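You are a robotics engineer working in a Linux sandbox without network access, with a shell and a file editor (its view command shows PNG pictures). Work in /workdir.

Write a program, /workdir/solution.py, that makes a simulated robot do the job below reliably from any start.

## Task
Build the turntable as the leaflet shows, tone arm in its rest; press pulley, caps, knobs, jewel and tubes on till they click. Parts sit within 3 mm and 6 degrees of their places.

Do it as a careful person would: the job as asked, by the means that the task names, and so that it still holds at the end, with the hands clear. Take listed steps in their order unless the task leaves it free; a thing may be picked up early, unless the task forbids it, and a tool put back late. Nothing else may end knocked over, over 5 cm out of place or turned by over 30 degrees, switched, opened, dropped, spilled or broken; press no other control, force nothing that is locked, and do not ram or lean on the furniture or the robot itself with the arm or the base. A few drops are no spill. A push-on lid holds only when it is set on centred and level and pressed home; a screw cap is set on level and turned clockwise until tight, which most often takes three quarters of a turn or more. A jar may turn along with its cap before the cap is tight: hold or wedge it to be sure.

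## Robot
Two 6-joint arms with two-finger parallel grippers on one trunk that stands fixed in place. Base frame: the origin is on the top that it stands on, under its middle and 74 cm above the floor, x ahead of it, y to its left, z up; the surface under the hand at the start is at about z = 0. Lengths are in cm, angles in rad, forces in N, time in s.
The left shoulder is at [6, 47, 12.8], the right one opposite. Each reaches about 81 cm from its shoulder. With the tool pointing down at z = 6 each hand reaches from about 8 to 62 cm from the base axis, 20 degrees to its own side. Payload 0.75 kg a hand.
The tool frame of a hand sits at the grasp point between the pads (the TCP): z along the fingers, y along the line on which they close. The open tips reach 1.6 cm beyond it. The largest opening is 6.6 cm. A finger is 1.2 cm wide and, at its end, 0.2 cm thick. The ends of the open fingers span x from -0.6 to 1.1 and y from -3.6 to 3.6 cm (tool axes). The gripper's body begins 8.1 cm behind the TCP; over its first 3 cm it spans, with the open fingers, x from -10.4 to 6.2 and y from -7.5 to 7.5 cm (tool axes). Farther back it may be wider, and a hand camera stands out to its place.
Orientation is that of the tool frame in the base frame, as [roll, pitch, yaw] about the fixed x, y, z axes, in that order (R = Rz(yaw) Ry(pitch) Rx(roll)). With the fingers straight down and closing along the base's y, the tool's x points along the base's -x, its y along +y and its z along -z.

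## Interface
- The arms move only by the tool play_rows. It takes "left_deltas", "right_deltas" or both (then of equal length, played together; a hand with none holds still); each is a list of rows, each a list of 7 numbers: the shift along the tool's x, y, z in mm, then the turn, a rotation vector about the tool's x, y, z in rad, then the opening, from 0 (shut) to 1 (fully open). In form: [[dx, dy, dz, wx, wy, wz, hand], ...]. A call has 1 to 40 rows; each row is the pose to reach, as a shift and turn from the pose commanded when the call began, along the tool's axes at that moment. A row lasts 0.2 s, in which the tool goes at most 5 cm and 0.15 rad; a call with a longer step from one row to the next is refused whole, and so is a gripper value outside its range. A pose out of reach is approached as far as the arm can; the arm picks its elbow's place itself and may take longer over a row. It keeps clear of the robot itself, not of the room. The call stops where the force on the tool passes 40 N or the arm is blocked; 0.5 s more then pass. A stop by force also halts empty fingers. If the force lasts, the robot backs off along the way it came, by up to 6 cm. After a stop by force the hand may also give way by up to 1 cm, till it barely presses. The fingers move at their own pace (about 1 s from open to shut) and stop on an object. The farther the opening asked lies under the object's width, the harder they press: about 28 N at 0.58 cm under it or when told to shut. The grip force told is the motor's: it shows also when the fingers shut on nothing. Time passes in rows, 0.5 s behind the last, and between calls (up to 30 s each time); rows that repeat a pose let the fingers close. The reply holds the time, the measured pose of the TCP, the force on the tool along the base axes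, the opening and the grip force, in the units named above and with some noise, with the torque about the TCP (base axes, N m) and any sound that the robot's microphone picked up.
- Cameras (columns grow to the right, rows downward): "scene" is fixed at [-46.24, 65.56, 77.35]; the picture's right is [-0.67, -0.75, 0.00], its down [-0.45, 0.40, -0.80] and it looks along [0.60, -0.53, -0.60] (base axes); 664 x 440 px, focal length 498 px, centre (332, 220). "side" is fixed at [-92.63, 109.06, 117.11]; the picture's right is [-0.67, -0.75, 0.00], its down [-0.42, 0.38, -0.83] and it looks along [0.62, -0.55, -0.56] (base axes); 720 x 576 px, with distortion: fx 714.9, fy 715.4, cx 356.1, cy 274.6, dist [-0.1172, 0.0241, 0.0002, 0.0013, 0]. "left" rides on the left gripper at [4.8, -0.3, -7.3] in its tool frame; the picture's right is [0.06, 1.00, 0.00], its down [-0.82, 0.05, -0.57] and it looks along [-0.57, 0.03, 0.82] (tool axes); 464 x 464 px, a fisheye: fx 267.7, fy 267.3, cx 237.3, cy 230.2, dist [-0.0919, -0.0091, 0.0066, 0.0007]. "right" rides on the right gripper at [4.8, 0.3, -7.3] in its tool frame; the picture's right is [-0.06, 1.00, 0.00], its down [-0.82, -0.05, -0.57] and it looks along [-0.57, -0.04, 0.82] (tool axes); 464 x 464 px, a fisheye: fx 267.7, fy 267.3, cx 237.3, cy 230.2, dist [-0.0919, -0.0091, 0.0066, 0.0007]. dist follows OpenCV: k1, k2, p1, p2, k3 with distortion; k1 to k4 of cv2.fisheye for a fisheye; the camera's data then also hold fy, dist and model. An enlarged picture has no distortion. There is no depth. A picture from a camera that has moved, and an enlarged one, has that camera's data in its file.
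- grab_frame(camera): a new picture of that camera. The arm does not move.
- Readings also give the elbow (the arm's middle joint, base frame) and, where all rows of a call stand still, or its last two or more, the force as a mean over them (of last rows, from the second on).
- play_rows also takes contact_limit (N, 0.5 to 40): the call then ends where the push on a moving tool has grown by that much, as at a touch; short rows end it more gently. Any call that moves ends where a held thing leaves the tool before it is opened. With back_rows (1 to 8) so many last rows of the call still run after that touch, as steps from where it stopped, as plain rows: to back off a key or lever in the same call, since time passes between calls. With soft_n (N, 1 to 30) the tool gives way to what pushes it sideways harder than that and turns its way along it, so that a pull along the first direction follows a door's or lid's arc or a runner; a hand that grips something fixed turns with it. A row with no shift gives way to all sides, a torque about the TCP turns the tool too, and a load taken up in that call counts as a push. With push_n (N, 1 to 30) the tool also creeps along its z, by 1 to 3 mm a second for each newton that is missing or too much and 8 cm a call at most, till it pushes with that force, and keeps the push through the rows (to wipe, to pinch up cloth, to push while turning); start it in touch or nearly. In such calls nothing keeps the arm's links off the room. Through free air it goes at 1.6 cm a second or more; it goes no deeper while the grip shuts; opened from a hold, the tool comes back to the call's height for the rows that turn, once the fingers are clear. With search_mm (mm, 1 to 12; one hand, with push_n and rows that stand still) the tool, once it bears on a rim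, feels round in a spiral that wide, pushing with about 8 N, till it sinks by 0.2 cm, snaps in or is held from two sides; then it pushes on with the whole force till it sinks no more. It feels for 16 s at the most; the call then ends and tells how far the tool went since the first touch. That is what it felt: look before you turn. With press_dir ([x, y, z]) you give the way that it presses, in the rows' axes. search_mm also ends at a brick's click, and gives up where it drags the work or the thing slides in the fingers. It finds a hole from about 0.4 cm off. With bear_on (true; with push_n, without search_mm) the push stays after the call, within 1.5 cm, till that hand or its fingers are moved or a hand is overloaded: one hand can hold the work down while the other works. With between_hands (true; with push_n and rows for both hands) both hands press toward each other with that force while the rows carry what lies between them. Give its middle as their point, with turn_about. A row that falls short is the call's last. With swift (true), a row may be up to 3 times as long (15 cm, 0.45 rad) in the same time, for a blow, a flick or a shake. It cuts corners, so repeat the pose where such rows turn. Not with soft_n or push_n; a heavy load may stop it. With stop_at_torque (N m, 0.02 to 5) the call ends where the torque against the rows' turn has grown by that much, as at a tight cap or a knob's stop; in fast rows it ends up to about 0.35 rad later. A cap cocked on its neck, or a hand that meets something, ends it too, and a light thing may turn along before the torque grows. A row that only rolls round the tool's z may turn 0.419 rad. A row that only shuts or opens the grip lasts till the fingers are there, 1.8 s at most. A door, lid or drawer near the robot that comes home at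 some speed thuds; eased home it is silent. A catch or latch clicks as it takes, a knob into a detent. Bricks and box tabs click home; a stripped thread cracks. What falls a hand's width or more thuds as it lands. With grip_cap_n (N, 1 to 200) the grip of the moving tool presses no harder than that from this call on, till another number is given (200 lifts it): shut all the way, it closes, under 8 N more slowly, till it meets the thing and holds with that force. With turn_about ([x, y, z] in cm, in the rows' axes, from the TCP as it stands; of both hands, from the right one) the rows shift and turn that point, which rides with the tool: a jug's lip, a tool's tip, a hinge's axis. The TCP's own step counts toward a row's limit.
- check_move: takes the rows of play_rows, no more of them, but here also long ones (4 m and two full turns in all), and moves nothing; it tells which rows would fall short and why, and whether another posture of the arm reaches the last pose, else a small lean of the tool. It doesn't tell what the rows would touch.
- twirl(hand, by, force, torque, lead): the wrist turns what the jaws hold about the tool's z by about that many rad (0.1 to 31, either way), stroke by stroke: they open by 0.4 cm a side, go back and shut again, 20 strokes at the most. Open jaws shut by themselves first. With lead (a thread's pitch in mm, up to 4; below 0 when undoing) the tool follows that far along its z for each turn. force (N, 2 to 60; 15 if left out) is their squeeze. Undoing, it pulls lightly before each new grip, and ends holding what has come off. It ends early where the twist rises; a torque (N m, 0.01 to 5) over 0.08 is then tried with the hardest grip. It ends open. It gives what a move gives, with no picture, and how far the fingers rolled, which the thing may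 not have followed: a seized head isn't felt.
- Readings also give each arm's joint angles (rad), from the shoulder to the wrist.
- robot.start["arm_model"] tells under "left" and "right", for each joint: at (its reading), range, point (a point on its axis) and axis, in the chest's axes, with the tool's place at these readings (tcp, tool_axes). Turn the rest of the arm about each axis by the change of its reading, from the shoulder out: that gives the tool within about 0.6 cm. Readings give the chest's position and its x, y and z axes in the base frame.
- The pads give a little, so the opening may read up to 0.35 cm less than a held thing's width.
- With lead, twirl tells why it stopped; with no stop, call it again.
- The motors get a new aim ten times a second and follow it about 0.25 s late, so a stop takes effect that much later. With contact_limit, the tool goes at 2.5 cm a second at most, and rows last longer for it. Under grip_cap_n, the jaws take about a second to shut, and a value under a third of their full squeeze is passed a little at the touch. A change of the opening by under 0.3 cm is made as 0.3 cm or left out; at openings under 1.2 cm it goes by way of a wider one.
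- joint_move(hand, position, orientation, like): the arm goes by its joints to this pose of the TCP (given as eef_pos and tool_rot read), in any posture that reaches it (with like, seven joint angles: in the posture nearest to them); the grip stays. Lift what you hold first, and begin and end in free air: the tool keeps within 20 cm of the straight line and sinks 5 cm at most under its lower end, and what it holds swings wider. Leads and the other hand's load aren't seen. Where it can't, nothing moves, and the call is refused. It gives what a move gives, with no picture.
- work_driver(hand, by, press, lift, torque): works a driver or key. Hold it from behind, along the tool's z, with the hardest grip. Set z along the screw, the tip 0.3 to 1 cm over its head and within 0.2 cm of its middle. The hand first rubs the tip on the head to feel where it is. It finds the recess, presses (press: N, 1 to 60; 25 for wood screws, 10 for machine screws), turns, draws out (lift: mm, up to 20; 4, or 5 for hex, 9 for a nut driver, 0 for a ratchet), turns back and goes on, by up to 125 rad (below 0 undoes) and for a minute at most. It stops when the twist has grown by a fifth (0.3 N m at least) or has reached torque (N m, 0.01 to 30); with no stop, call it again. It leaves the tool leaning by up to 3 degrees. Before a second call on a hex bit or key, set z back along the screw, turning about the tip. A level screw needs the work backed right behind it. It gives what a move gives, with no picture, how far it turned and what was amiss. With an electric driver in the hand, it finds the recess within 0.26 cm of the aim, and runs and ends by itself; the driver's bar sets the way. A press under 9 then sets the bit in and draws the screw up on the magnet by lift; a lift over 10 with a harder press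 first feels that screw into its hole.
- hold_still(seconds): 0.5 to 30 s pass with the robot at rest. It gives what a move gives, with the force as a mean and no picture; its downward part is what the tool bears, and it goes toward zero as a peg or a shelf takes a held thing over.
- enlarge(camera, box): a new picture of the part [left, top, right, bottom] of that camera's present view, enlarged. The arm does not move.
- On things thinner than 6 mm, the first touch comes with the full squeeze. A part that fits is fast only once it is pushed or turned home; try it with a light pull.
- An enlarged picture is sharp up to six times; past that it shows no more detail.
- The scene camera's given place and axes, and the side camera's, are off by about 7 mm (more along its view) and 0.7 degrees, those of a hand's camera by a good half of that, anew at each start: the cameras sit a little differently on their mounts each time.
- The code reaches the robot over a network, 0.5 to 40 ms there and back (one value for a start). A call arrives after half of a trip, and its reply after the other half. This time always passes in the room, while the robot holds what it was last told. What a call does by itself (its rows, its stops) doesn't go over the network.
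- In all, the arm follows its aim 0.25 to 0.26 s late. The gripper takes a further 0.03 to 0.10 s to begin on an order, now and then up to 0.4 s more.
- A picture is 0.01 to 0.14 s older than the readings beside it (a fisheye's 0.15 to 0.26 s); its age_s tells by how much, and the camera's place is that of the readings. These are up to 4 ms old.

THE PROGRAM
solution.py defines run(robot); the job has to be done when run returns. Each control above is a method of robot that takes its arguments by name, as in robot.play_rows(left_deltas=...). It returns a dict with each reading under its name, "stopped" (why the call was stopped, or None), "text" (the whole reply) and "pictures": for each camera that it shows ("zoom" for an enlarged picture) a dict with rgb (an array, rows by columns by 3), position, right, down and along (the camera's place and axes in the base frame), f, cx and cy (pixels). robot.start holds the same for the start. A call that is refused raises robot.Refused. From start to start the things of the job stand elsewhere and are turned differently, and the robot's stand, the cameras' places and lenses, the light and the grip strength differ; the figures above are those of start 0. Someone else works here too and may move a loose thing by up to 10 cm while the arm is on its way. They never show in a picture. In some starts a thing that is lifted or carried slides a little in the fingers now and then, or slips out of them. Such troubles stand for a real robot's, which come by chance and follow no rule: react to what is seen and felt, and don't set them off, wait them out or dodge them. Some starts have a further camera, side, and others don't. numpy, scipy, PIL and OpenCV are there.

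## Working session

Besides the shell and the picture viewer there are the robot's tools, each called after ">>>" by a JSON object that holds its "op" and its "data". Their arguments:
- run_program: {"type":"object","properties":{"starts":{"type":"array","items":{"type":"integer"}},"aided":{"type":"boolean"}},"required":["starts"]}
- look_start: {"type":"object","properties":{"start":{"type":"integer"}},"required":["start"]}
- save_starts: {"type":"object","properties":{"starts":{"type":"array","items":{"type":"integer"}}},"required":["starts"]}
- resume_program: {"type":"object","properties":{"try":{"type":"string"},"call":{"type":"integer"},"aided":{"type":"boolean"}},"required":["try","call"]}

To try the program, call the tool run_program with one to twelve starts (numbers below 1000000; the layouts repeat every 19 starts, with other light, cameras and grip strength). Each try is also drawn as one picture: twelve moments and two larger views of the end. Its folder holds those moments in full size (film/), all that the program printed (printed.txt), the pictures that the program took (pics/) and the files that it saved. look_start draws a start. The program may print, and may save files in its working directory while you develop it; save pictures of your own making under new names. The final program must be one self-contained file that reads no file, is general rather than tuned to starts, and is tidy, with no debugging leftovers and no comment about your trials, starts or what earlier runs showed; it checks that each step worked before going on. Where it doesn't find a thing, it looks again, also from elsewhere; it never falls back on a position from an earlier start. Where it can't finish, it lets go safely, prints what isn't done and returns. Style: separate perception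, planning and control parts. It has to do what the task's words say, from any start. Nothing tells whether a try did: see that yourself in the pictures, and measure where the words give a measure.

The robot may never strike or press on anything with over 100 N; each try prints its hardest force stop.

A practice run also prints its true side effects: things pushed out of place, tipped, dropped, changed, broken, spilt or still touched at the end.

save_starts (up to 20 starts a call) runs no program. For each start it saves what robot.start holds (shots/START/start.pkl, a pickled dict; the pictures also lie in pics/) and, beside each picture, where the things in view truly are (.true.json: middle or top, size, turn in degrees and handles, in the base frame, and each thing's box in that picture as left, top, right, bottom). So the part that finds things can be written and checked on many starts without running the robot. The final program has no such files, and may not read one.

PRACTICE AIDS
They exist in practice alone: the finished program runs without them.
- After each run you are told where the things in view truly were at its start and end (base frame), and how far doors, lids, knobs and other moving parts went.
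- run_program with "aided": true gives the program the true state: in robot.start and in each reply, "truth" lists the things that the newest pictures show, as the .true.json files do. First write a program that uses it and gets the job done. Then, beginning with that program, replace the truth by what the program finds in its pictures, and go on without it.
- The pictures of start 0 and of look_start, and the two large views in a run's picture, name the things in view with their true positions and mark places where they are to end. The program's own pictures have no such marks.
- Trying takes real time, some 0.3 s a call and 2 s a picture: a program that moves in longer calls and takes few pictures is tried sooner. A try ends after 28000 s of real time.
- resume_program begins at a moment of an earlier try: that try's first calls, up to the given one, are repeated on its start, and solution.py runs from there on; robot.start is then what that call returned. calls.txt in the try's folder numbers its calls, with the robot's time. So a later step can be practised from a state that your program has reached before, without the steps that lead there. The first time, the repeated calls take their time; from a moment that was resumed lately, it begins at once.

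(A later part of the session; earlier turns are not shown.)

```bash
cd /workdir && ls -la . src dev exp runs && wc -l src/* dev/*.py && cat src/00_head.py src/10_geometry.py
```

```text
.:
total 44
drwxr-xr-x  9 agent agent 4096 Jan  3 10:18 .
drwxr-xr-x 22 root  root  4096 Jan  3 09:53 ..
drwxr-xr-x  2 agent agent 4096 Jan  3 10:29 dev
drwxr-xr-x  2 agent agent 4096 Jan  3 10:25 exp
drwxr-xr-x  2 agent agent 4096 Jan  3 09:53 pics
drwxr-xr-x 13 agent agent 4096 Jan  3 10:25 runs
drwxr-xr-x 21 agent agent 4096 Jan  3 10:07 shots
-rw-r--r--  1 agent agent 6749 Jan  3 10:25 solution.py
drwxr-xr-x  2 agent agent 4096 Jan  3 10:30 src
drwxr-xr-x  3 agent agent 4096 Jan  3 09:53 start0

dev:
total 36
drwxr-xr-x 2 agent agent 4096 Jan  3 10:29 .
drwxr-xr-x 9 agent agent 4096 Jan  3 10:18 ..
-rw-r--r-- 1 agent agent 3389 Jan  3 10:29 ba.py
-rw-r--r-- 1 agent agent 4391 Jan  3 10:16 lib0.py
-rw-r--r-- 1 agent agent 2223 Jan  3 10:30 model0.py
-rw-r--r-- 1 agent agent  915 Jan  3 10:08 mont.py
-rw-r--r-- 1 agent agent  521 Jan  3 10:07 truths.py
-rw-r--r-- 1 agent agent  322 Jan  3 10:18 viz.py

exp:
total 24
drwxr-xr-x 2 agent agent 4096 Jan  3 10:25 .
drwxr-xr-x 9 agent agent 4096 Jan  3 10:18 ..
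-rw-r--r-- 1 agent agent  713 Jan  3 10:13 e1.py
-rw-r--r-- 1 agent agent 1072 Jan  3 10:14 e2.py
-rw-r--r-- 1 agent agent 1667 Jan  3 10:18 e3.py
-rw-r--r-- 1 agent agent 2358 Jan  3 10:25 e4.py

runs:
total 52
drwxr-xr-x 13 agent agent 4096 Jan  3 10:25 .
drwxr-xr-x  9 agent agent 4096 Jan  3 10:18 ..
drwxr-xr-x  4 agent agent 4096 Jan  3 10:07 002_start1
drwxr-xr-x  4 agent agent 4096 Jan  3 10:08 003_start1
drwxr-xr-x  4 agent agent 4096 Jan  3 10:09 004_start1
drwxr-xr-x  4 agent agent 4096 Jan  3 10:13 005_start1
drwxr-xr-x  4 agent agent 4096 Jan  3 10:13 005_start14
drwxr-xr-x  4 agent agent 4096 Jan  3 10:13 005_start18
drwxr-xr-x  4 agent agent 4096 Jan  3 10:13 005_start3
drwxr-xr-x  4 agent agent 4096 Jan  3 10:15 006_start1
drwxr-xr-x  4 agent agent 4096 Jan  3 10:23 007_start1
drwxr-xr-x  4 agent agent 4096 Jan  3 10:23 007_start14
drwxr-xr-x  4 agent agent 4096 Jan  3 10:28 008_start1

src:
total 40
drwxr-xr-x 2 agent agent 4096 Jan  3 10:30 .
drwxr-xr-x 9 agent agent 4096 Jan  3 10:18 ..
-rw-r--r-- 1 agent agent  265 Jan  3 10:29 00_head.py
-rw-r--r-- 1 agent agent 8800 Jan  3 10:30 10_geometry.py
-rw-r--r-- 1 agent agent 1314 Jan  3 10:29 20_hand.py
-rw-r--r-- 1 agent agent 9401 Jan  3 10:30 30_picture.py
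   11 src/00_head.py
  215 src/10_geometry.py
   27 src/20_hand.py
  175 src/30_picture.py
   44 dev/ba.py
   77 dev/lib0.py
   28 dev/model0.py
   14 dev/mont.py
   12 dev/truths.py
    9 dev/viz.py
  612 total
import functools
import itertools
import math
from dataclasses import dataclass, field

import cv2
import numpy as np
from scipy.optimize import least_squares, linear_sum_assignment
from scipy.spatial import ConvexHull
from scipy.spatial.transform import Rotation

# =============================================================================
# Geometry: poses, and the two kinds of solid that everything is described with
# =============================================================================

UP = np.array([0.0, 0.0, 1.0])


def rot(vector):
    return Rotation.from_rotvec(vector).as_matrix()


def rotvec(matrix):
    return Rotation.from_matrix(matrix).as_rotvec()


def rot_y(angle):
    c, s = math.cos(angle), math.sin(angle)
    return np.array([[c, 0.0, s], [0.0, 1.0, 0.0], [-s, 0.0, c]])


def rot_z(angle):
    c, s = math.cos(angle), math.sin(angle)
    return np.array([[c, -s, 0.0], [s, c, 0.0], [0.0, 0.0, 1.0]])


def pose(position=(0.0, 0.0, 0.0), rotation=None):
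    T = np.eye(4)
    T[:3, 3] = position
    if rotation is not None:
        T[:3, :3] = rotation
    return T


def inverse(T):
    return pose(-T[:3, :3].T @ T[:3, 3], T[:3, :3].T)


def apply(T, points):
    return np.asarray(points, float) @ T[:3, :3].T + T[:3, 3]


def shifted(T, shift):
    return pose(T[:3, 3] + shift, T[:3, :3])


def nudged(T, step):
    """T shifted by step[:3] and turned about its own origin by step[3:], both in the outer axes."""
    return pose(T[:3, 3] + step[:3], rot(step[3:]) @ T[:3, :3])


def difference(T, origin):
    """The step that nudges `origin` into T."""
    return np.concatenate([T[:3, 3] - origin[:3, 3], rotvec(T[:3, :3] @ origin[:3, :3].T)])


def unit(vector):
    return vector / (np.linalg.norm(vector, axis=-1, keepdims=True) + 1e-12)


def wrap(angle):
    return (angle + math.pi) % (2 * math.pi) - math.pi


def yaw_of(T):
    return math.atan2(T[1, 0], T[0, 0])


def turn_between(a, b):
    """The shortest rotation that takes direction a to direction b."""
    axis = np.cross(a, b)
    return rot(unit(axis) * math.atan2(np.linalg.norm(axis), np.dot(a, b)))


def sample_line(a, b, spacing):
    count = max(2, int(np.linalg.norm(b - a) / spacing))
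    share = (np.arange(count)[:, None] + 0.5) / count
    return a + share * (b - a), np.tile(unit(b - a), (count, 1))


def sample_circle(radius, z, spacing):
    count = max(10, int(2 * math.pi * radius / spacing))
    angle = np.arange(count) * 2 * math.pi / count
    c, s = np.cos(angle), np.sin(angle)
    return np.stack([radius * c, radius * s, np.full(count, z)], 1), np.stack([-s, c, 0 * s], 1)


class Lathe:
    """A turned solid. `profile` runs up its outside as (radius, height).

    `rings` are the circles that show on it, if other than the profile's corners.
    """

    def __init__(self, profile, rings=None, at=None):
        self.profile = np.array(profile, float)
        self.rings = list(profile if rings is None else rings)
        self.at = np.eye(4) if at is None else at
        self.radius = self.profile[:, 0].max()
        self.foot, self.top = self.profile[0, 1], self.profile[-1, 1]
        self.cones = [(a, b) for a, b in zip(self.profile, self.profile[1:]) if b[1] > a[1]]
        self.centre = apply(self.at, [0, 0, (self.foot + self.top) / 2])
        self.extent = math.hypot(self.radius, (self.top - self.foot) / 2)

    def edges(self, eye, spacing):
        """Points and tangents along all creases and along the outline as seen from `eye`."""
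        eye = apply(inverse(self.at), eye)
        pieces = [(np.zeros((0, 3)),) * 2] + [sample_circle(r, z, spacing) for r, z in self.rings]
        away, bearing = math.hypot(eye[0], eye[1]), math.atan2(eye[1], eye[0])
        for (r0, z0), (r1, z1) in self.cones:
            level = r0 + (r1 - r0) * (eye[2] - z0) / (z1 - z0)
            if abs(level) < away and math.hypot(r1 - r0, z1 - z0) > 2 * spacing:
                for angle in bearing + np.array([-1, 1]) * math.acos(level / away):
                    out = np.array([math.cos(angle), math.sin(angle), 0.0])
                    pieces.append(sample_line(out * r0 + UP * z0, out * r1 + UP * z1, spacing))
        points, tangents = map(np.concatenate, zip(*pieces))
        return apply(self.at, points), tangents @ self.at[:3, :3].T

    def hides(self, eye, points, skin=0.012):
        """For each point, whether this solid lies between it and the eye."""
        back = inverse(self.at)
        p = apply(back, points)
        d = apply(back, eye) - p
        dz = np.where(np.abs(d[:, 2]) < 1e-9, 1e-9, d[:, 2])
        hidden = np.zeros(len(p), bool)
        for (r0, z0), (r1, z1) in self.cones:
            ta, tb = (z0 + skin / 4 - p[:, 2]) / dz, (z1 - skin / 4 - p[:, 2]) / dz
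            lo, hi = np.maximum(np.minimum(ta, tb), 0.0), np.minimum(np.maximum(ta, tb), 1.0)
            slope = (r1 - r0) / (z1 - z0)
            r, dr = r0 - skin + slope * (p[:, 2] - z0), slope * dz
            a = d[:, 0] ** 2 + d[:, 1] ** 2 - dr ** 2
            b = p[:, 0] * d[:, 0] + p[:, 1] * d[:, 1] - r * dr
            c = p[:, 0] ** 2 + p[:, 1] ** 2 - r ** 2
            for t in (lo, hi, np.clip(-b / np.maximum(a, 1e-9), lo, hi)):
                hidden |= (lo < hi) & ((a * t + 2 * b) * t + c < 0)
        return hidden

    def distance(self, points):
        """Signed distance from the solid, taken as a stack of cylinders."""
        p = apply(inverse(self.at), points)
        radial = np.hypot(p[..., 0], p[..., 1])
        nearest = np.inf
        for (r0, z0), (r1, z1) in self.cones:
            out, off = radial - max(r0, r1), np.maximum(z0 - p[..., 2], p[..., 2] - z1)
            gap = np.hypot(np.maximum(out, 0), np.maximum(off, 0)) + np.minimum(np.maximum(out, off), 0)
            nearest = np.minimum(nearest, gap)
        return nearest

    def surface(self, spacing):
        """Points spread over the side and the ends."""
        heights = np.linspace(self.foot, self.top, int((self.top - self.foot) / spacing) + 2)
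        circles = [(np.interp(z, self.profile[:, 1], self.profile[:, 0]), z) for z in heights]
        circles += [(r, self.foot) for r in np.arange(0, self.profile[0, 0], spacing)]
        return apply(self.at, np.concatenate([sample_circle(r, z, spacing)[0] for r, z in circles]))


class Block:
    """A convex solid with the given corners. `creases`, if given, pairs the corners of the edges that show."""

    def __init__(self, corners, creases=None):
        self.corners = np.array(corners, float)
        hull = ConvexHull(self.corners)
        self.planes = hull.equations[np.unique(hull.equations.round(6), axis=0, return_index=True)[1]]
        self.creases = creases or [np.delete(simplex, k) for i, simplex in enumerate(hull.simplices)
                                   for k, j in enumerate(hull.neighbors[i])
                                   if i < j and hull.equations[i, :3] @ hull.equations[j, :3] < 0.97]
        self.centre = (self.corners.min(0) + self.corners.max(0)) / 2
        self.extent = np.linalg.norm(self.corners - self.centre, axis=1).max()

    def edges(self, eye, spacing):
        pieces = [sample_line(self.corners[i], self.corners[j], spacing) for i, j in self.creases]
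        return tuple(map(np.concatenate, zip(*pieces)))

    def hides(self, eye, points, skin=0.012):
        height = points @ self.planes[:, :3].T + self.planes[:, 3] + skin
        rate = (eye - points) @ self.planes[:, :3].T
        t = -height / np.where(np.abs(rate) < 1e-9, 1e-9, rate)
        return np.where(rate <= -1e-9, t, 0.0).max(1).clip(0) < np.where(rate > -1e-9, t, 1.0).min(1).clip(None, 1)

    def distance(self, points):
        """Signed distance from the farthest face plane: never more than the true distance."""
        return (points @ self.planes[:, :3].T + self.planes[:, 3]).max(-1)

    def surface(self, spacing):
        low, high = self.corners.min(0), self.corners.max(0)
        axes = [np.linspace(a, b, int((b - a) / spacing) + 2) for a, b in zip(low, high)]
        grid = np.stack(np.meshgrid(*axes), -1).reshape(-1, 3)
        depth = self.distance(grid)
        return np.concatenate([self.corners, self.edges(None, spacing)[0], grid[(depth < 1e-6) & (depth > -spacing / 2)]])


def box(x, y, z):
    return Block(list(itertools.product(x, y, z)))


def post(x, y, profile, rings=None):
    return Lathe(profile, rings, pose((x, y, 0.0)))


def hidden_by(solids, eye, points):
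    """For each point, whether any of the solids hides it from the eye."""
    hidden = np.zeros(len(points), bool)
    rays = unit(points - eye)
    for solid in solids:
        to_centre = solid.centre - eye
        near = ~hidden & (to_centre @ to_centre - (rays @ to_centre) ** 2 < solid.extent ** 2)
        if near.any():
            hidden[near] = solid.hides(eye, points[near])
    return hidden


def visible_edges(solids, eye, spacing):
    points, tangents = map(np.concatenate, zip(*[solid.edges(eye, spacing) for solid in solids]))
    seen = ~hidden_by(solids, eye, points)
    return points[seen], tangents[seen]
```

```bash
cd /workdir && cat src/20_hand.py src/30_picture.py
```

```text
# =============================================================================
# The hand's shape, in the tool frame
# =============================================================================

TIP_X, TIP_Z = 0.33, 1.6      # middle of the fingertips' ends
FULL_OPENING = 6.6

# Sections through one shut finger, from the tip back: (z, least x, most x, inner y, outer y).
FINGER_SECTIONS = [(TIP_Z, -0.19, 0.85, -0.01, 0.04), (-2.0, -1.5, 1.62, 0.355, 1.51),
                   (-4.8, -3.2, 3.5, 0.6, 2.8), (-7.3, -2.8, 3.0, 0.5, 2.8)]

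HAND_BODY = [box((-3.4, 3.6), (-7.7, 7.7), (-9.9, -7.35)),       # rail
             box((-11.2, -3.0), (-2.5, 2.5), (-14.0, -9.0)),     # bracket
             box((-3.2, 3.2), (-3.5, 3.5), (-22.0, -9.9)),       # wrist
             box((3.0, 6.4), (-1.4, 1.4), (-9.6, -7.0))]         # camera


@functools.lru_cache(maxsize=64)
def fingers(opening):
    """The solids of both fingers; the first two are the tips, with the edges that the hand's camera sees."""
    solids = []
    for pair in zip(FINGER_SECTIONS, FINGER_SECTIONS[1:]):
        corners = np.array([(x, y + opening / 2, z) for z, x0, x1, y0, y1 in pair for y in (y0, y1) for x in (x0, x1)])
        solids += [Block(corners * [1, side, 1], [(0, 1), (0, 4), (3, 7)]) for side in (1, -1)]
    return solids


# =============================================================================
# Perception: pictures, and fitting known shapes to their edges
# =============================================================================

class Picture:
    """One picture with its lens. Points are given in the camera's frame (right, down, along)."""

    def __init__(self, data):
        self.rgb = np.asarray(data["rgb"], np.float32)
        self.size = np.array(self.rgb.shape[1::-1])
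        self.focal = np.array([data["f"], data.get("fy", data["f"])])
        self.centre = np.array([data["cx"], data["cy"]]) + PIXEL_ORIGIN
        self.fisheye = np.array(data["dist"]) if data.get("model") == "fisheye" else None
        self.smooth = cv2.GaussianBlur(self.rgb, (0, 0), 0.9)
        self._edge_maps = {}

    def project(self, points):
        if self.fisheye is None:
            return points[..., :2] / np.maximum(points[..., 2:], 1e-3) * self.focal + self.centre
        radial = np.linalg.norm(points[..., :2], axis=-1, keepdims=True) + 1e-12
        return points[..., :2] / radial * self.bend(np.arctan2(radial, points[..., 2:])) * self.focal + self.centre

    def bend(self, angle):
        k, a = self.fisheye, angle * angle
        return angle * (1 + a * (k[0] + a * (k[1] + a * (k[2] + a * k[3]))))

    def rays(self, pixels):
        """Unit directions through the given pixels."""
        flat = (np.asarray(pixels, float) - self.centre) / self.focal
        if self.fisheye is None:
            return unit(np.concatenate([flat, np.ones_like(flat[..., :1])], -1))
        table = np.linspace(0, 1.6, 400)
        angle = np.interp(np.linalg.norm(flat, axis=-1, keepdims=True), self.bend(table), table)
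        return np.concatenate([unit(flat) * np.sin(angle), np.cos(angle)], -1)

    def shows(self, points, margin=3.0):
        pixels = self.project(points)
        inside = np.all((pixels > margin) & (pixels < self.size - 1 - margin), -1) & (points[..., 2] > 0.5)
        if self.fisheye is not None:
            inside &= np.linalg.norm(pixels - self.centre, axis=-1) < FISHEYE_RADIUS - margin
        return inside

    def scale(self, point):
        """Pixels per cm at a point."""
        return self.focal[0] / (np.linalg.norm(point) if self.fisheye is not None else max(point[2], 1.0))

    def colours(self, pixels, image=None):
        """Colours at an array of pixels with two leading dimensions."""
        return cv2.remap(self.smooth if image is None else image, np.asarray(pixels, np.float32), None,
                         cv2.INTER_LINEAR, borderMode=cv2.BORDER_REPLICATE)

    def trace(self, points, tangents):
        """Pixels of edge points, and the edges' normals in the picture."""
        pixels = self.project(points)
        along = unit(self.project(points + 1e-3 * tangents) - pixels)
        return pixels, np.stack([-along[..., 1], along[..., 0]], -1)

    def find_edges(self, pixels, normals, reach):
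        """For each point, the offset along its normal of the likeliest edge, and that edge's clarity (0 to 1)."""
        steps = np.arange(-reach - 1.5, reach + 1.51, 0.5)
        across = pixels[:, None] + steps[:, None] * normals[:, None]
        aside = np.stack([normals[:, 1], -normals[:, 0]], 1)[:, None] * 1.5
        left, middle, right = (self.colours(across + side * aside) for side in (-1, 0, 1))
        profile = (left + middle + right) / 3
        slope = np.linalg.norm(profile[:, 2:] - profile[:, :-2], axis=2)
        askew = np.linalg.norm(right - left, axis=2)[:, 2:-2] / 3
        before, here, after = slope[:, :-2], slope[:, 1:-1], slope[:, 2:]
        strength = np.maximum(here - 1.5 * askew - EDGE_NOISE, 0) * ((here >= before) & (here > after))
        clarity = strength / (strength + EDGE_HALF)
        best = np.argmax(clarity * np.exp(-0.8 * (steps[2:-2] / reach) ** 2), axis=1)
        before, here, after, clarity = (a[np.arange(len(best)), best] for a in (before, here, after, clarity))
        fine = 0.25 * (before - after) / np.minimum(before - 2 * here + after, -1e-6)
        return steps[2:-2][best] + np.clip(fine, -0.25, 0.25), clarity

    def edge_maps(self, slack):
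        """For each of eight edge directions, how clearly such an edge lies within `slack` pixels of each pixel."""
        if slack not in self._edge_maps:
            gx, gy = (cv2.Sobel(self.smooth, cv2.CV_32F, *order, scale=1 / 8) for order in ((1, 0), (0, 1)))
            xx, xy, yy = (gx * gx).sum(2), (gx * gy).sum(2), (gy * gy).sum(2)
            maps = []
            for angle in np.arange(8) * math.pi / 8:
                c, s = math.cos(angle), math.sin(angle)
                across, along = (np.sqrt(np.maximum(a * a * xx + 2 * a * b * xy + b * b * yy, 0))
                                 for a, b in ((c, s), (-s, c)))
                strength = np.maximum(across - 1.5 * along - EDGE_NOISE, 0)
                clarity = cv2.dilate(strength / (strength + EDGE_HALF), np.ones((2 * slack + 1,) * 2))
                maps.append(cv2.GaussianBlur(clarity, (0, 0), 0.5 + 0.5 * slack))
            self._edge_maps[slack] = maps
        return self._edge_maps[slack]


PIXEL_ORIGIN = -0.5
FISHEYE_RADIUS = 250.0
EDGE_NOISE, EDGE_HALF = 1.5, 5.0


def edges_in(picture, solids, T, screens=(), pitch=4.0, most=900):
    """The edge points and tangents of `solids` (in their own frame) that show when they stand at T.

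    `screens` lists (solids, pose) of other things that may stand in the way.
    """
    eye = inverse(T)[:3, 3]
    nearest = min((apply(T, solid.centre) for solid in solids), key=np.linalg.norm)
    points, tangents = visible_edges(solids, eye, max(pitch / picture.scale(nearest), 0.02))
    keep = picture.shows(apply(T, points))
    points, tangents = points[keep], tangents[keep]
    for others, at in screens:
        keep = ~hidden_by(others, inverse(at)[:3, 3], apply(inverse(at) @ T, points))
        points, tangents = points[keep], tangents[keep]
    keep = np.unique(np.linspace(0, len(points) - 1, min(most, len(points))).astype(int))
    return points[keep], tangents[keep]


def sweep(picture, solids, T, reach, screens=(), slack=1):
    """Slide the outline of `solids` over the picture by up to `reach` pixels. Returns the best score and pose."""
    points, tangents = edges_in(picture, solids, T, screens, most=300)
    if len(points) < 10:
        return 0.0, T
    points = apply(T, points)
    pixels, normals = picture.trace(points, tangents @ T[:3, :3].T)
    bins = np.round(np.arctan2(normals[:, 1], normals[:, 0]) * 8 / math.pi).astype(int) % 8
    maps, reach = picture.edge_maps(slack), int(reach)
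    scores = np.zeros((2 * reach + 1,) * 2, np.float32)
    for (u, v), k in zip(np.round(pixels).astype(int) - reach, bins):
        window = maps[k][max(v, 0):v + 2 * reach + 1, max(u, 0):u + 2 * reach + 1]
        scores[max(-v, 0):, max(-u, 0):][:window.shape[0], :window.shape[1]] += window
    v, u = np.unravel_index(np.argmax(scores), scores.shape)
    middle = pixels.mean(0)
    turn = turn_between(*picture.rays([middle, middle + [u - reach, v - reach]]))
    return float(scores[v, u]) / len(points), pose(rotation=turn) @ T


@dataclass
class Fit:
    pose: np.ndarray          # of the thing, in the camera's frame
    information: np.ndarray   # what the edges alone tell about nudges of that pose
    support: float            # how clearly the expected edges were found, 0 to 1
    count: int                # edge points that were looked for


def fit_edges(pictures, solids, start, prior, screens=(), reaches=(8, 5, 3, 2, 2), expected=None):
    """Move `solids` from pose `start` till their edges lie on those of the pictures (all from one viewpoint).

    `prior` is the information matrix that holds the pose near `expected`.
    """
    T, expected = start, start if expected is None else expected
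    information, support, count = np.zeros((6, 6)), 0.0, 0
    for reach in reaches:
        found = []
        for picture in pictures:
            points, tangents = edges_in(picture, solids, T, screens)
            if len(points) > 5:
                pixels, normals = picture.trace(apply(T, points), tangents @ T[:3, :3].T)
                offsets, clarity = picture.find_edges(pixels, normals, reach)
                found.append((picture, points, normals, (pixels * normals).sum(1) + offsets, clarity))
        if not found:
            return Fit(T, np.zeros((6, 6)), 0.0, 0)

        def misses(at):
            return np.concatenate([(p.project(apply(at, points)) * normals).sum(1) - levels
                                   for p, points, normals, levels, _ in found])

        clarity = np.concatenate([entry[4] for entry in found])
        miss = misses(T)
        slopes = np.stack([(misses(nudged(T, step)) - miss) / 1e-4 for step in 1e-4 * np.eye(6)], 1)
        pull, step = difference(expected, T), np.zeros(6)
        for width in (0.6 * reach, 0.4 * reach, 0.3 * reach, 0.25 * reach):
            weights = clarity ** 2 / (1 + ((miss + slopes @ step) / width) ** 2) ** 2 / (0.75 * reach) ** 2
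            information = slopes.T @ (weights[:, None] * slopes)
            step = np.linalg.solve(information + prior, prior @ pull - slopes.T @ (weights * miss))
        T = nudged(T, step)
        support, count = float(np.mean(clarity * np.exp(-((miss + slopes @ step) / 1.2) ** 2))), len(miss)
    return Fit(T, information, support, count)
```

```bash
cd /workdir && cat dev/lib0.py dev/model0.py dev/ba.py dev/viz.py dev/mont.py dev/truths.py
```

```text
import numpy as np, cv2, pickle, time
from scipy.spatial.transform import Rotation as Ro
SIDE={'left':-1.0,'right':1.0}
UPPER=np.hypot(30,5.955); KINK=np.arctan2(5.955,30); FORE=30.0; HAND=19.97
def Rx(a): c,s=np.cos(a),np.sin(a); return np.array([[1,0,0],[0,c,-s],[0,s,c]])
def Ry(a): c,s=np.cos(a),np.sin(a); return np.array([[c,0,s],[0,1,0],[-s,0,c]])
def Rz(a): c,s=np.cos(a),np.sin(a); return np.array([[c,-s,0],[s,c,0],[0,0,1]])
def pose(R,p):
    T=np.eye(4);T[:3,:3]=R;T[:3,3]=p;return T
def inv(T): return pose(T[:3,:3].T,-T[:3,:3].T@T[:3,3])
def rv(R): return Ro.from_matrix(R).as_rotvec()
def rot(v): return Ro.from_rotvec(v).as_matrix()
def shoulder(h): return np.array([6,-47*SIDE[h],12.8])
def q6(h,q7):
    s=SIDE[h]; return np.array([s*q7[0],q7[1],q7[3],s*q7[4],q7[5],s*q7[6]])
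def q7(h,q):
    s=SIDE[h]; return [s*q[0],q[1],0.0,q[2],s*q[3],q[4],s*q[5]]
def fk(h,q):
    R=Rz(q[0]); e=shoulder(h)+R@Ry(q[1]+KINK)[:,2]*UPPER
    R=R@Ry(q[1]+q[2]); w=e+R[:,2]*FORE
    R=R@Rz(q[3])@Ry(q[4])@Rz(q[5])
    return pose(R,w+R[:,2]*HAND)
def ik(h,T):
    w=T[:3,3]-HAND*T[:3,2]-shoulder(h)
    a=np.arctan2(w[1],w[0]); r=np.hypot(w[0],w[1]); d=np.linalg.norm(w)
    c=(d*d-UPPER**2-FORE**2)/(2*UPPER*FORE)
    if abs(c)>1: return None
    b=np.arccos(c)
    s=np.arctan2(r,w[2])-np.arctan2(FORE*np.sin(b),UPPER+FORE*c)
    M=(Rz(a)@Ry(s+b)).T@T[:3,:3]
    return np.array([a,s-KINK,b+KINK,np.arctan2(M[1,2],M[0,2]),np.arccos(np.clip(M[2,2],-1,1)),np.arctan2(M[2,1],-M[2,0])])
def read(r,h): return pose(Ro.from_euler('xyz',r[h+'_tool_rot']).as_matrix(),r[h+'_eef_pos'])
def down(p,heading=0.0,tilt=0.0): return pose(Rz(heading)@Ry(np.pi-tilt),p)
class Log:
    def __init__(s,robot): s.r=robot; s.log=[('start',{},s.strip(robot.start))]; s.last=robot.start; s.cmd={h:read(robot.start,h) for h in SIDE}; s.open={h:1.0 for h in SIDE}; s.n=0
    def strip(s,r):
        r=dict(r); r['pictures']={k:{a:b for a,b in v.items() if a!='rgb'} for k,v in r.get('pictures',{}).items()}; return r
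    def call(s,name,**k):
        r=getattr(s.r,name)(**k); s.n+=1; e=s.strip(r); e['n']=s.n; e['cmd']={h:s.cmd[h].copy() for h in SIDE}; s.log.append((name,k,e))
        if 'time_s' in r: s.last=r
        return r
    def jm(s,h,T):
        q=ik(h,T); old=s.cmd[h]; s.cmd[h]=T.copy()
        try: return s.call('joint_move',hand=h,position=[float(x) for x in T[:3,3]],orientation=[float(x) for x in Ro.from_matrix(T[:3,:3]).as_euler('xyz')],like=[float(x) for x in q7(h,q)])
        except s.r.Refused as e: print('refused',e); s.cmd[h]=old
    def rows(s,h,Ts,op=None,**k):
        if op is not None: s.open[h]=op
        rows=[]
        for T in Ts:
            D=inv(s.cmd[h])@T; rows.append([*map(float,D[:3,3]*10),*map(float,rv(D[:3,:3])),s.open[h]])
        s.cmd[h]=Ts[-1].copy()
        return s.call('play_rows',**{h+'_deltas':rows},**k)
    def go(s,h,T,step=3.0,rest=0,**k):
        A=s.cmd[h]; D=inv(A)@T; w=rv(D[:3,:3]); n=max(1,int(np.ceil(max(np.linalg.norm(D[:3,3])/step,np.linalg.norm(w)/0.14))))
        return s.rows(h,[A@pose(rot(w*i/n),D[:3,3]*i/n) for i in range(1,n+1)]+[T]*rest,**k)
    def save(s): pickle.dump(s.log,open('log.pkl','wb'))
def project(c,P):
    d=np.asarray(P,float)-c['position']; x,y,z=d@c['right'],d@c['down'],d@c['along']
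    if c.get('model')=='fisheye':
        r=np.hypot(x,y)+1e-12; t=np.arctan2(r,z); k=c['dist']; td=t*(1+k[0]*t**2+k[1]*t**4+k[2]*t**6+k[3]*t**8)
        return np.stack([c['f']*td*x/r+c['cx'],c['fy']*td*y/r+c['cy']],-1)
    return np.stack([c['f']*x/z+c['cx'],c.get('fy',c['f'])*y/z+c['cy']],-1)
def zoom_at(L,h,c,P,half):
    u=project(c,P); b=[int(round(u[0]-half)),int(round(u[1]-half))]; b=[min(max(b[0],0),464-2*half),min(max(b[1],0),464-2*half)]
    return L.call('enlarge',camera=h,box=[b[0],b[1],b[0]+2*half,b[1]+2*half])
def heading_to(h,p):
    d=np.array(p[:2])-shoulder(h)[:2]; return np.arctan2(d[1],d[0])
def settle(L,h,T,n=2):
    for i in range(n):
        A=read(L.last,h); C=L.cmd[h].copy(); C[:3,3]+=T[:3,3]-A[:3,3]; C[:3,:3]=T[:3,:3]@A[:3,:3].T@C[:3,:3]; L.go(h,C,rest=1)
def load_run(d):
    import glob
    log=pickle.load(open(d+'/log.pkl','rb')); fs={}
    for f in sorted(glob.glob(d+'/pics/*.png'),key=lambda f:int(f.split('/')[-1].split('_')[0])): fs.setdefault(f.split('_')[-1][:-4],[]).append(f)
    for n,k,r in log:
        for c,p in r['pictures'].items(): p['file']=fs[c].pop(0)
    return log
# parametric first models (dev)
PP=dict(wx=-12.8,wy=0.5,wr=1.88,wz=0.02,ix=-11.13,iy=2.43,ir=0.5,ih=1.35,ipr=0.3,it=3.1,itr=.2,sx=-7.05,sy=0.5,sr=0.35,st=6.4,str=.25,kx=-14.9,ky=-8.3,kr=0.3,ktr=.2,kt=1.27,nr=0.6,nh=0.3,
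 lx=1.75,ly=-9.05,lr=0.9,lh=0.25,lpr=0.4,ltr=.28,lt=1.15,cx=1.2,cy=8.8,cr=1.32,ci=1.05,cc=0.95,ch=1.1,px=6.2,py=5.5,pr=0.4,ptr=.28,pt=2.3,gx=6.2,gy=-3.45,gw=0.3,gl=0.6,gh=1.5,gw2=.17,gl2=.47,gt=1.65,tx=13.8,v1=-8.3,v2=-3.8,r0=8.45,r1=4.55,r2=0.65,rr=1.45,ri=1.1,rc=.65,rh=0.8,bot=-3.8,L=17.0,W=11.0,cham=.2)
def plinth0(p,arg=None):
    globals().update({'_'+k:v for k,v in p.items()})
    def pin(x,y,r,z0,tr,t): return post(x,y,[(r,z0),(r,t-_cham),(tr,t)],[(r,z0),(tr,t)])
    def nut(x,y): return Block([(x+_nr*np.cos(a),y+_nr*np.sin(a),z) for a in np.arange(6)*np.pi/3+np.pi/6 for z in (0,_nh)])
    S=[box((-_L,_L),(-_W,_W),(_bot,0)),
     post(_wx,_wy,[(_wr,-.1),(_wr,_wz)],[(_wr,_wz+.003)]),
     post(_ix,_iy,[(_ir,0),(_ir,_ih)]),pin(_ix,_iy,_ipr,_ih,_itr,_it),
     pin(_sx,_sy,_sr,0,_str,_st),
     post(_lx,_ly,[(_lr,0),(_lr,_lh)],[(_lr,_lh)]),pin(_lx,_ly,_lpr,_lh,_ltr,_lt),
     post(_cx,_cy,[(_cr,0),(_cr,_cc-.01)],[(_cr,0),(_cr,_ch),(_ci,_cc)]),
     pin(_px,_py,_pr,0,_ptr,_pt),
     Block([(_gx+a*w,_gy+b*l,z) for w,l,z in ((_gw,_gl,0),(_gw,_gl,_gh),(_gw2,_gl2,_gt)) for a in (-1,1) for b in (-1,1)])]
    for x,y in ((_kx,_ky),(_tx,_v1),(_tx,_v2)): S+=[nut(x,y),pin(x,y,_kr,_nh,_ktr,_kt)]
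    for y in (_r0,_r1,_r2): S.append(post(_tx,y,[(_rr,0),(_rr,_rc-.01)],[(_rr,0),(_rr,_rh),(_ri,_rc)]))
    return S
def cam_pose(c): return pose(c['position'],Rotation.from_matrix(np.stack([c['right'],c['down'],c['along']],1)).as_matrix())
def load_pic(c):
    c=dict(c); c['rgb']=cv2.imread(c['file'])[...,::-1] if 'file' in c else cv2.imdecode(c['png'],1)[...,::-1]; return Picture(c)
def draw(pic,items,s=1,screens=(),pitch=4):
    im=cv2.resize(pic.rgb[...,::-1].astype(np.uint8),None,fx=s,fy=s,interpolation=cv2.INTER_CUBIC)
    for k,(solids,T) in enumerate(items):
        P,_=edges_in(pic,solids,T,screens,pitch=pitch,most=3000)
        for u in pic.project(apply(T,P)):
            x,y=np.round((u+.5)*s-.5).astype(int); im[y,x]=[(255,255,0),(255,0,255),(0,255,255)][k%3]
    return im
exec(open('/workdir/dev/viz.py').read()); globals().update(load_src()); exec(open('/workdir/dev/model0.py').read())
import lib0
np.set_printoptions(precision=3,suppress=True,linewidth=200)
def bundle(make,p,views,poses,priors,free=None,reaches=(6,4,3,2,2),psig=0.1,verbose=True):
    """views: dict(pic,key,arg,screens,pre). model in camera = pre@poses[key]"""
    p=dict(p); p0=dict(p); free=list(p) if free is None else free; keys=list(poses); n=len(free); N=n+6*len(keys); poses=dict(poses); start=dict(poses)
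    for reach in reaches:
        H=np.zeros((N,N)); g=np.zeros(N); rows=[]; cache={}
        def models(arg):
            if arg not in cache: cache[arg]=[make(p,arg)]+[make({**p,k:p[k]+1e-5},arg) for k in free]
            return cache[arg]
        for v in views:
            pic=v['pic']; pre=v.get('pre',np.eye(4)); T=pre@poses[v['key']]; eye=inverse(T)[:3,3]; M=models(v.get('arg')); S=M[0]
            near=min((apply(T,s.centre) for s in S),key=np.linalg.norm); sp=max(3.0137/pic.scale(near),0.0203)
            E=[s.edges(eye,sp) for s in S]; P,Tn=map(np.concatenate,zip(*E)); m=pic.shows(apply(T,P)); m[m]=~hidden_by(S,eye,P[m])
            for o,at in v.get('screens',()): m[m]=~hidden_by(o,inverse(at)[:3,3],apply(inverse(at)@T,P[m]))
            if 'keep' in v: m&=v['keep'](P)
            if m.sum()<8: continue
            u,nr=pic.trace(apply(T,P[m]),Tn[m]@T[:3,:3].T); off,cl=pic.find_edges(u,nr,reach)
            J=np.zeros((m.sum(),n+6))
            for i in range(n):
                Q=[]
                for s,s0,e in zip(M[i+1],S,E):
                    same=np.array_equal(s.corners,s0.corners) if isinstance(s,Block) else (np.array_equal(s.profile,s0.profile) and s.rings==s0.rings and np.array_equal(s.at,s0.at))
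                    if isinstance(s,Block): s.creases=s0.creases
                    q=e[0] if same else s.edges(eye,sp)[0]; Q.append(q if len(q)==len(e[0]) else e[0])
                J[:,i]=((pic.project(apply(T,np.concatenate(Q)[m]))-u)*nr).sum(1)/1e-5
            for i,st in enumerate(np.eye(6)*1e-5): J[:,n+i]=((pic.project(apply(pre@nudged(poses[v['key']],st),P[m]))-u)*nr).sum(1)/1e-5
            k=keys.index(v['key']); rows.append((np.r_[np.arange(n),n+6*k+np.arange(6)],J,off,cl)); v['res']=(off,cl)
        x=np.zeros(N)
        for w in (.6,.4,.3):
            H[:]=0; g[:]=0
            for idx,J,off,cl in rows:
                wt=cl**2/(1+((J@x[idx]-off)/(w*reach))**2)**2/(0.75*reach)**2; H[np.ix_(idx,idx)]+=J.T@(wt[:,None]*J); g[idx]+=J.T@(wt*off)
            for i,k in enumerate(free): H[i,i]+=1/psig**2; g[i]+=(p0[k]-p[k])/psig**2
            for i,k in enumerate(keys): s=slice(n+6*i,n+6*i+6); H[s,s]+=priors[k]; g[s]+=priors[k]@difference(start[k],poses[k])
            x=np.linalg.solve(H,g)
        for i,k in enumerate(free): p[k]+=x[i]
        for i,k in enumerate(keys): poses[k]=nudged(poses[k],x[n+6*i:n+6*i+6])
    sd=np.sqrt(np.diag(np.linalg.inv(H)))
    if verbose: print(' '.join('%s=%.3f(%.0f)'%(k,p[k],sd[i]*1000) for i,k in enumerate(free)))
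    return p,poses
def info(t,r): return np.diag([1/t**2]*3+[1/np.radians(r)**2]*3)
TC0={'left':pose([4.79,-0.31,-7.33],Rotation.from_matrix([[0.06,-0.8168,-0.5738],[0.9982,0.049,0.0347],[0,-0.5748,0.8183]]).as_matrix()),'right':pose([4.79,0.31,-7.33],Rotation.from_matrix([[-0.06,-0.8168,-0.5738],[0.9982,-0.049,-0.0347],[0,-0.5748,0.8183]]).as_matrix())}
import sys; sys.path.insert(0,'/workdir/dev')
from mont import mont
import glob,pickle
def load_src(*names):
    fs=sorted(glob.glob('/workdir/src/*.py'))
    if names: fs=[f for f in fs if f.split('/')[-1][:2] in names]
    g={'__name__':'__main__'}
    for f in fs: exec(compile(open(f).read(),f,'exec'),g)
    return g
import cv2,numpy as np,glob,sys
def mont(ims,n,out='/tmp/a.png',scale=1,labels=None):
    ims=[cv2.imread(i) if isinstance(i,str) else i for i in ims]
    if scale!=1: ims=[cv2.resize(i,None,fx=scale,fy=scale,interpolation=cv2.INTER_AREA if scale<1 else cv2.INTER_CUBIC) for i in ims]
    ims=[cv2.cvtColor(i,cv2.COLOR_GRAY2BGR) if i.ndim==2 else i.copy() for i in ims]
    if labels:
        for i,l in zip(ims,labels): cv2.putText(i,str(l),(3,14),0,0.45,(0,255,255),1,cv2.LINE_AA)
    H=max(i.shape[0] for i in ims);W=max(i.shape[1] for i in ims)
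    ims=[cv2.copyMakeBorder(i,0,H-i.shape[0],0,W-i.shape[1],0) for i in ims]
    while len(ims)%n: ims.append(np.zeros((H,W,3),np.uint8))
    cv2.imwrite(out,np.vstack([np.hstack(ims[i:i+n]) for i in range(0,len(ims),n)]))
if __name__=='__main__':
    fs=sys.argv[3:]
    mont(fs,int(sys.argv[1]),scale=float(sys.argv[2]),labels=[f.split('/')[-1][:-4] for f in fs])
import json,glob,sys
def load(s):
    T={}
    for f in sorted(glob.glob(f'shots/{s}/pics/*.true.json')):
        for t in json.load(open(f))['things']:
            T.setdefault((t['name'],tuple(t['centre'])),t)
    return list(T.values())
if __name__=='__main__':
  for s in map(int,sys.argv[1:]):
    print('---',s)
    for t in load(s):
        print(' ',t['name'].ljust(18),t['centre'],t['size'],t['yaw'],t['tilt'],{k:v for k,v in t.items() if k not in('name','centre','size','yaw','tilt','box','foot_top_z')} or '')
```

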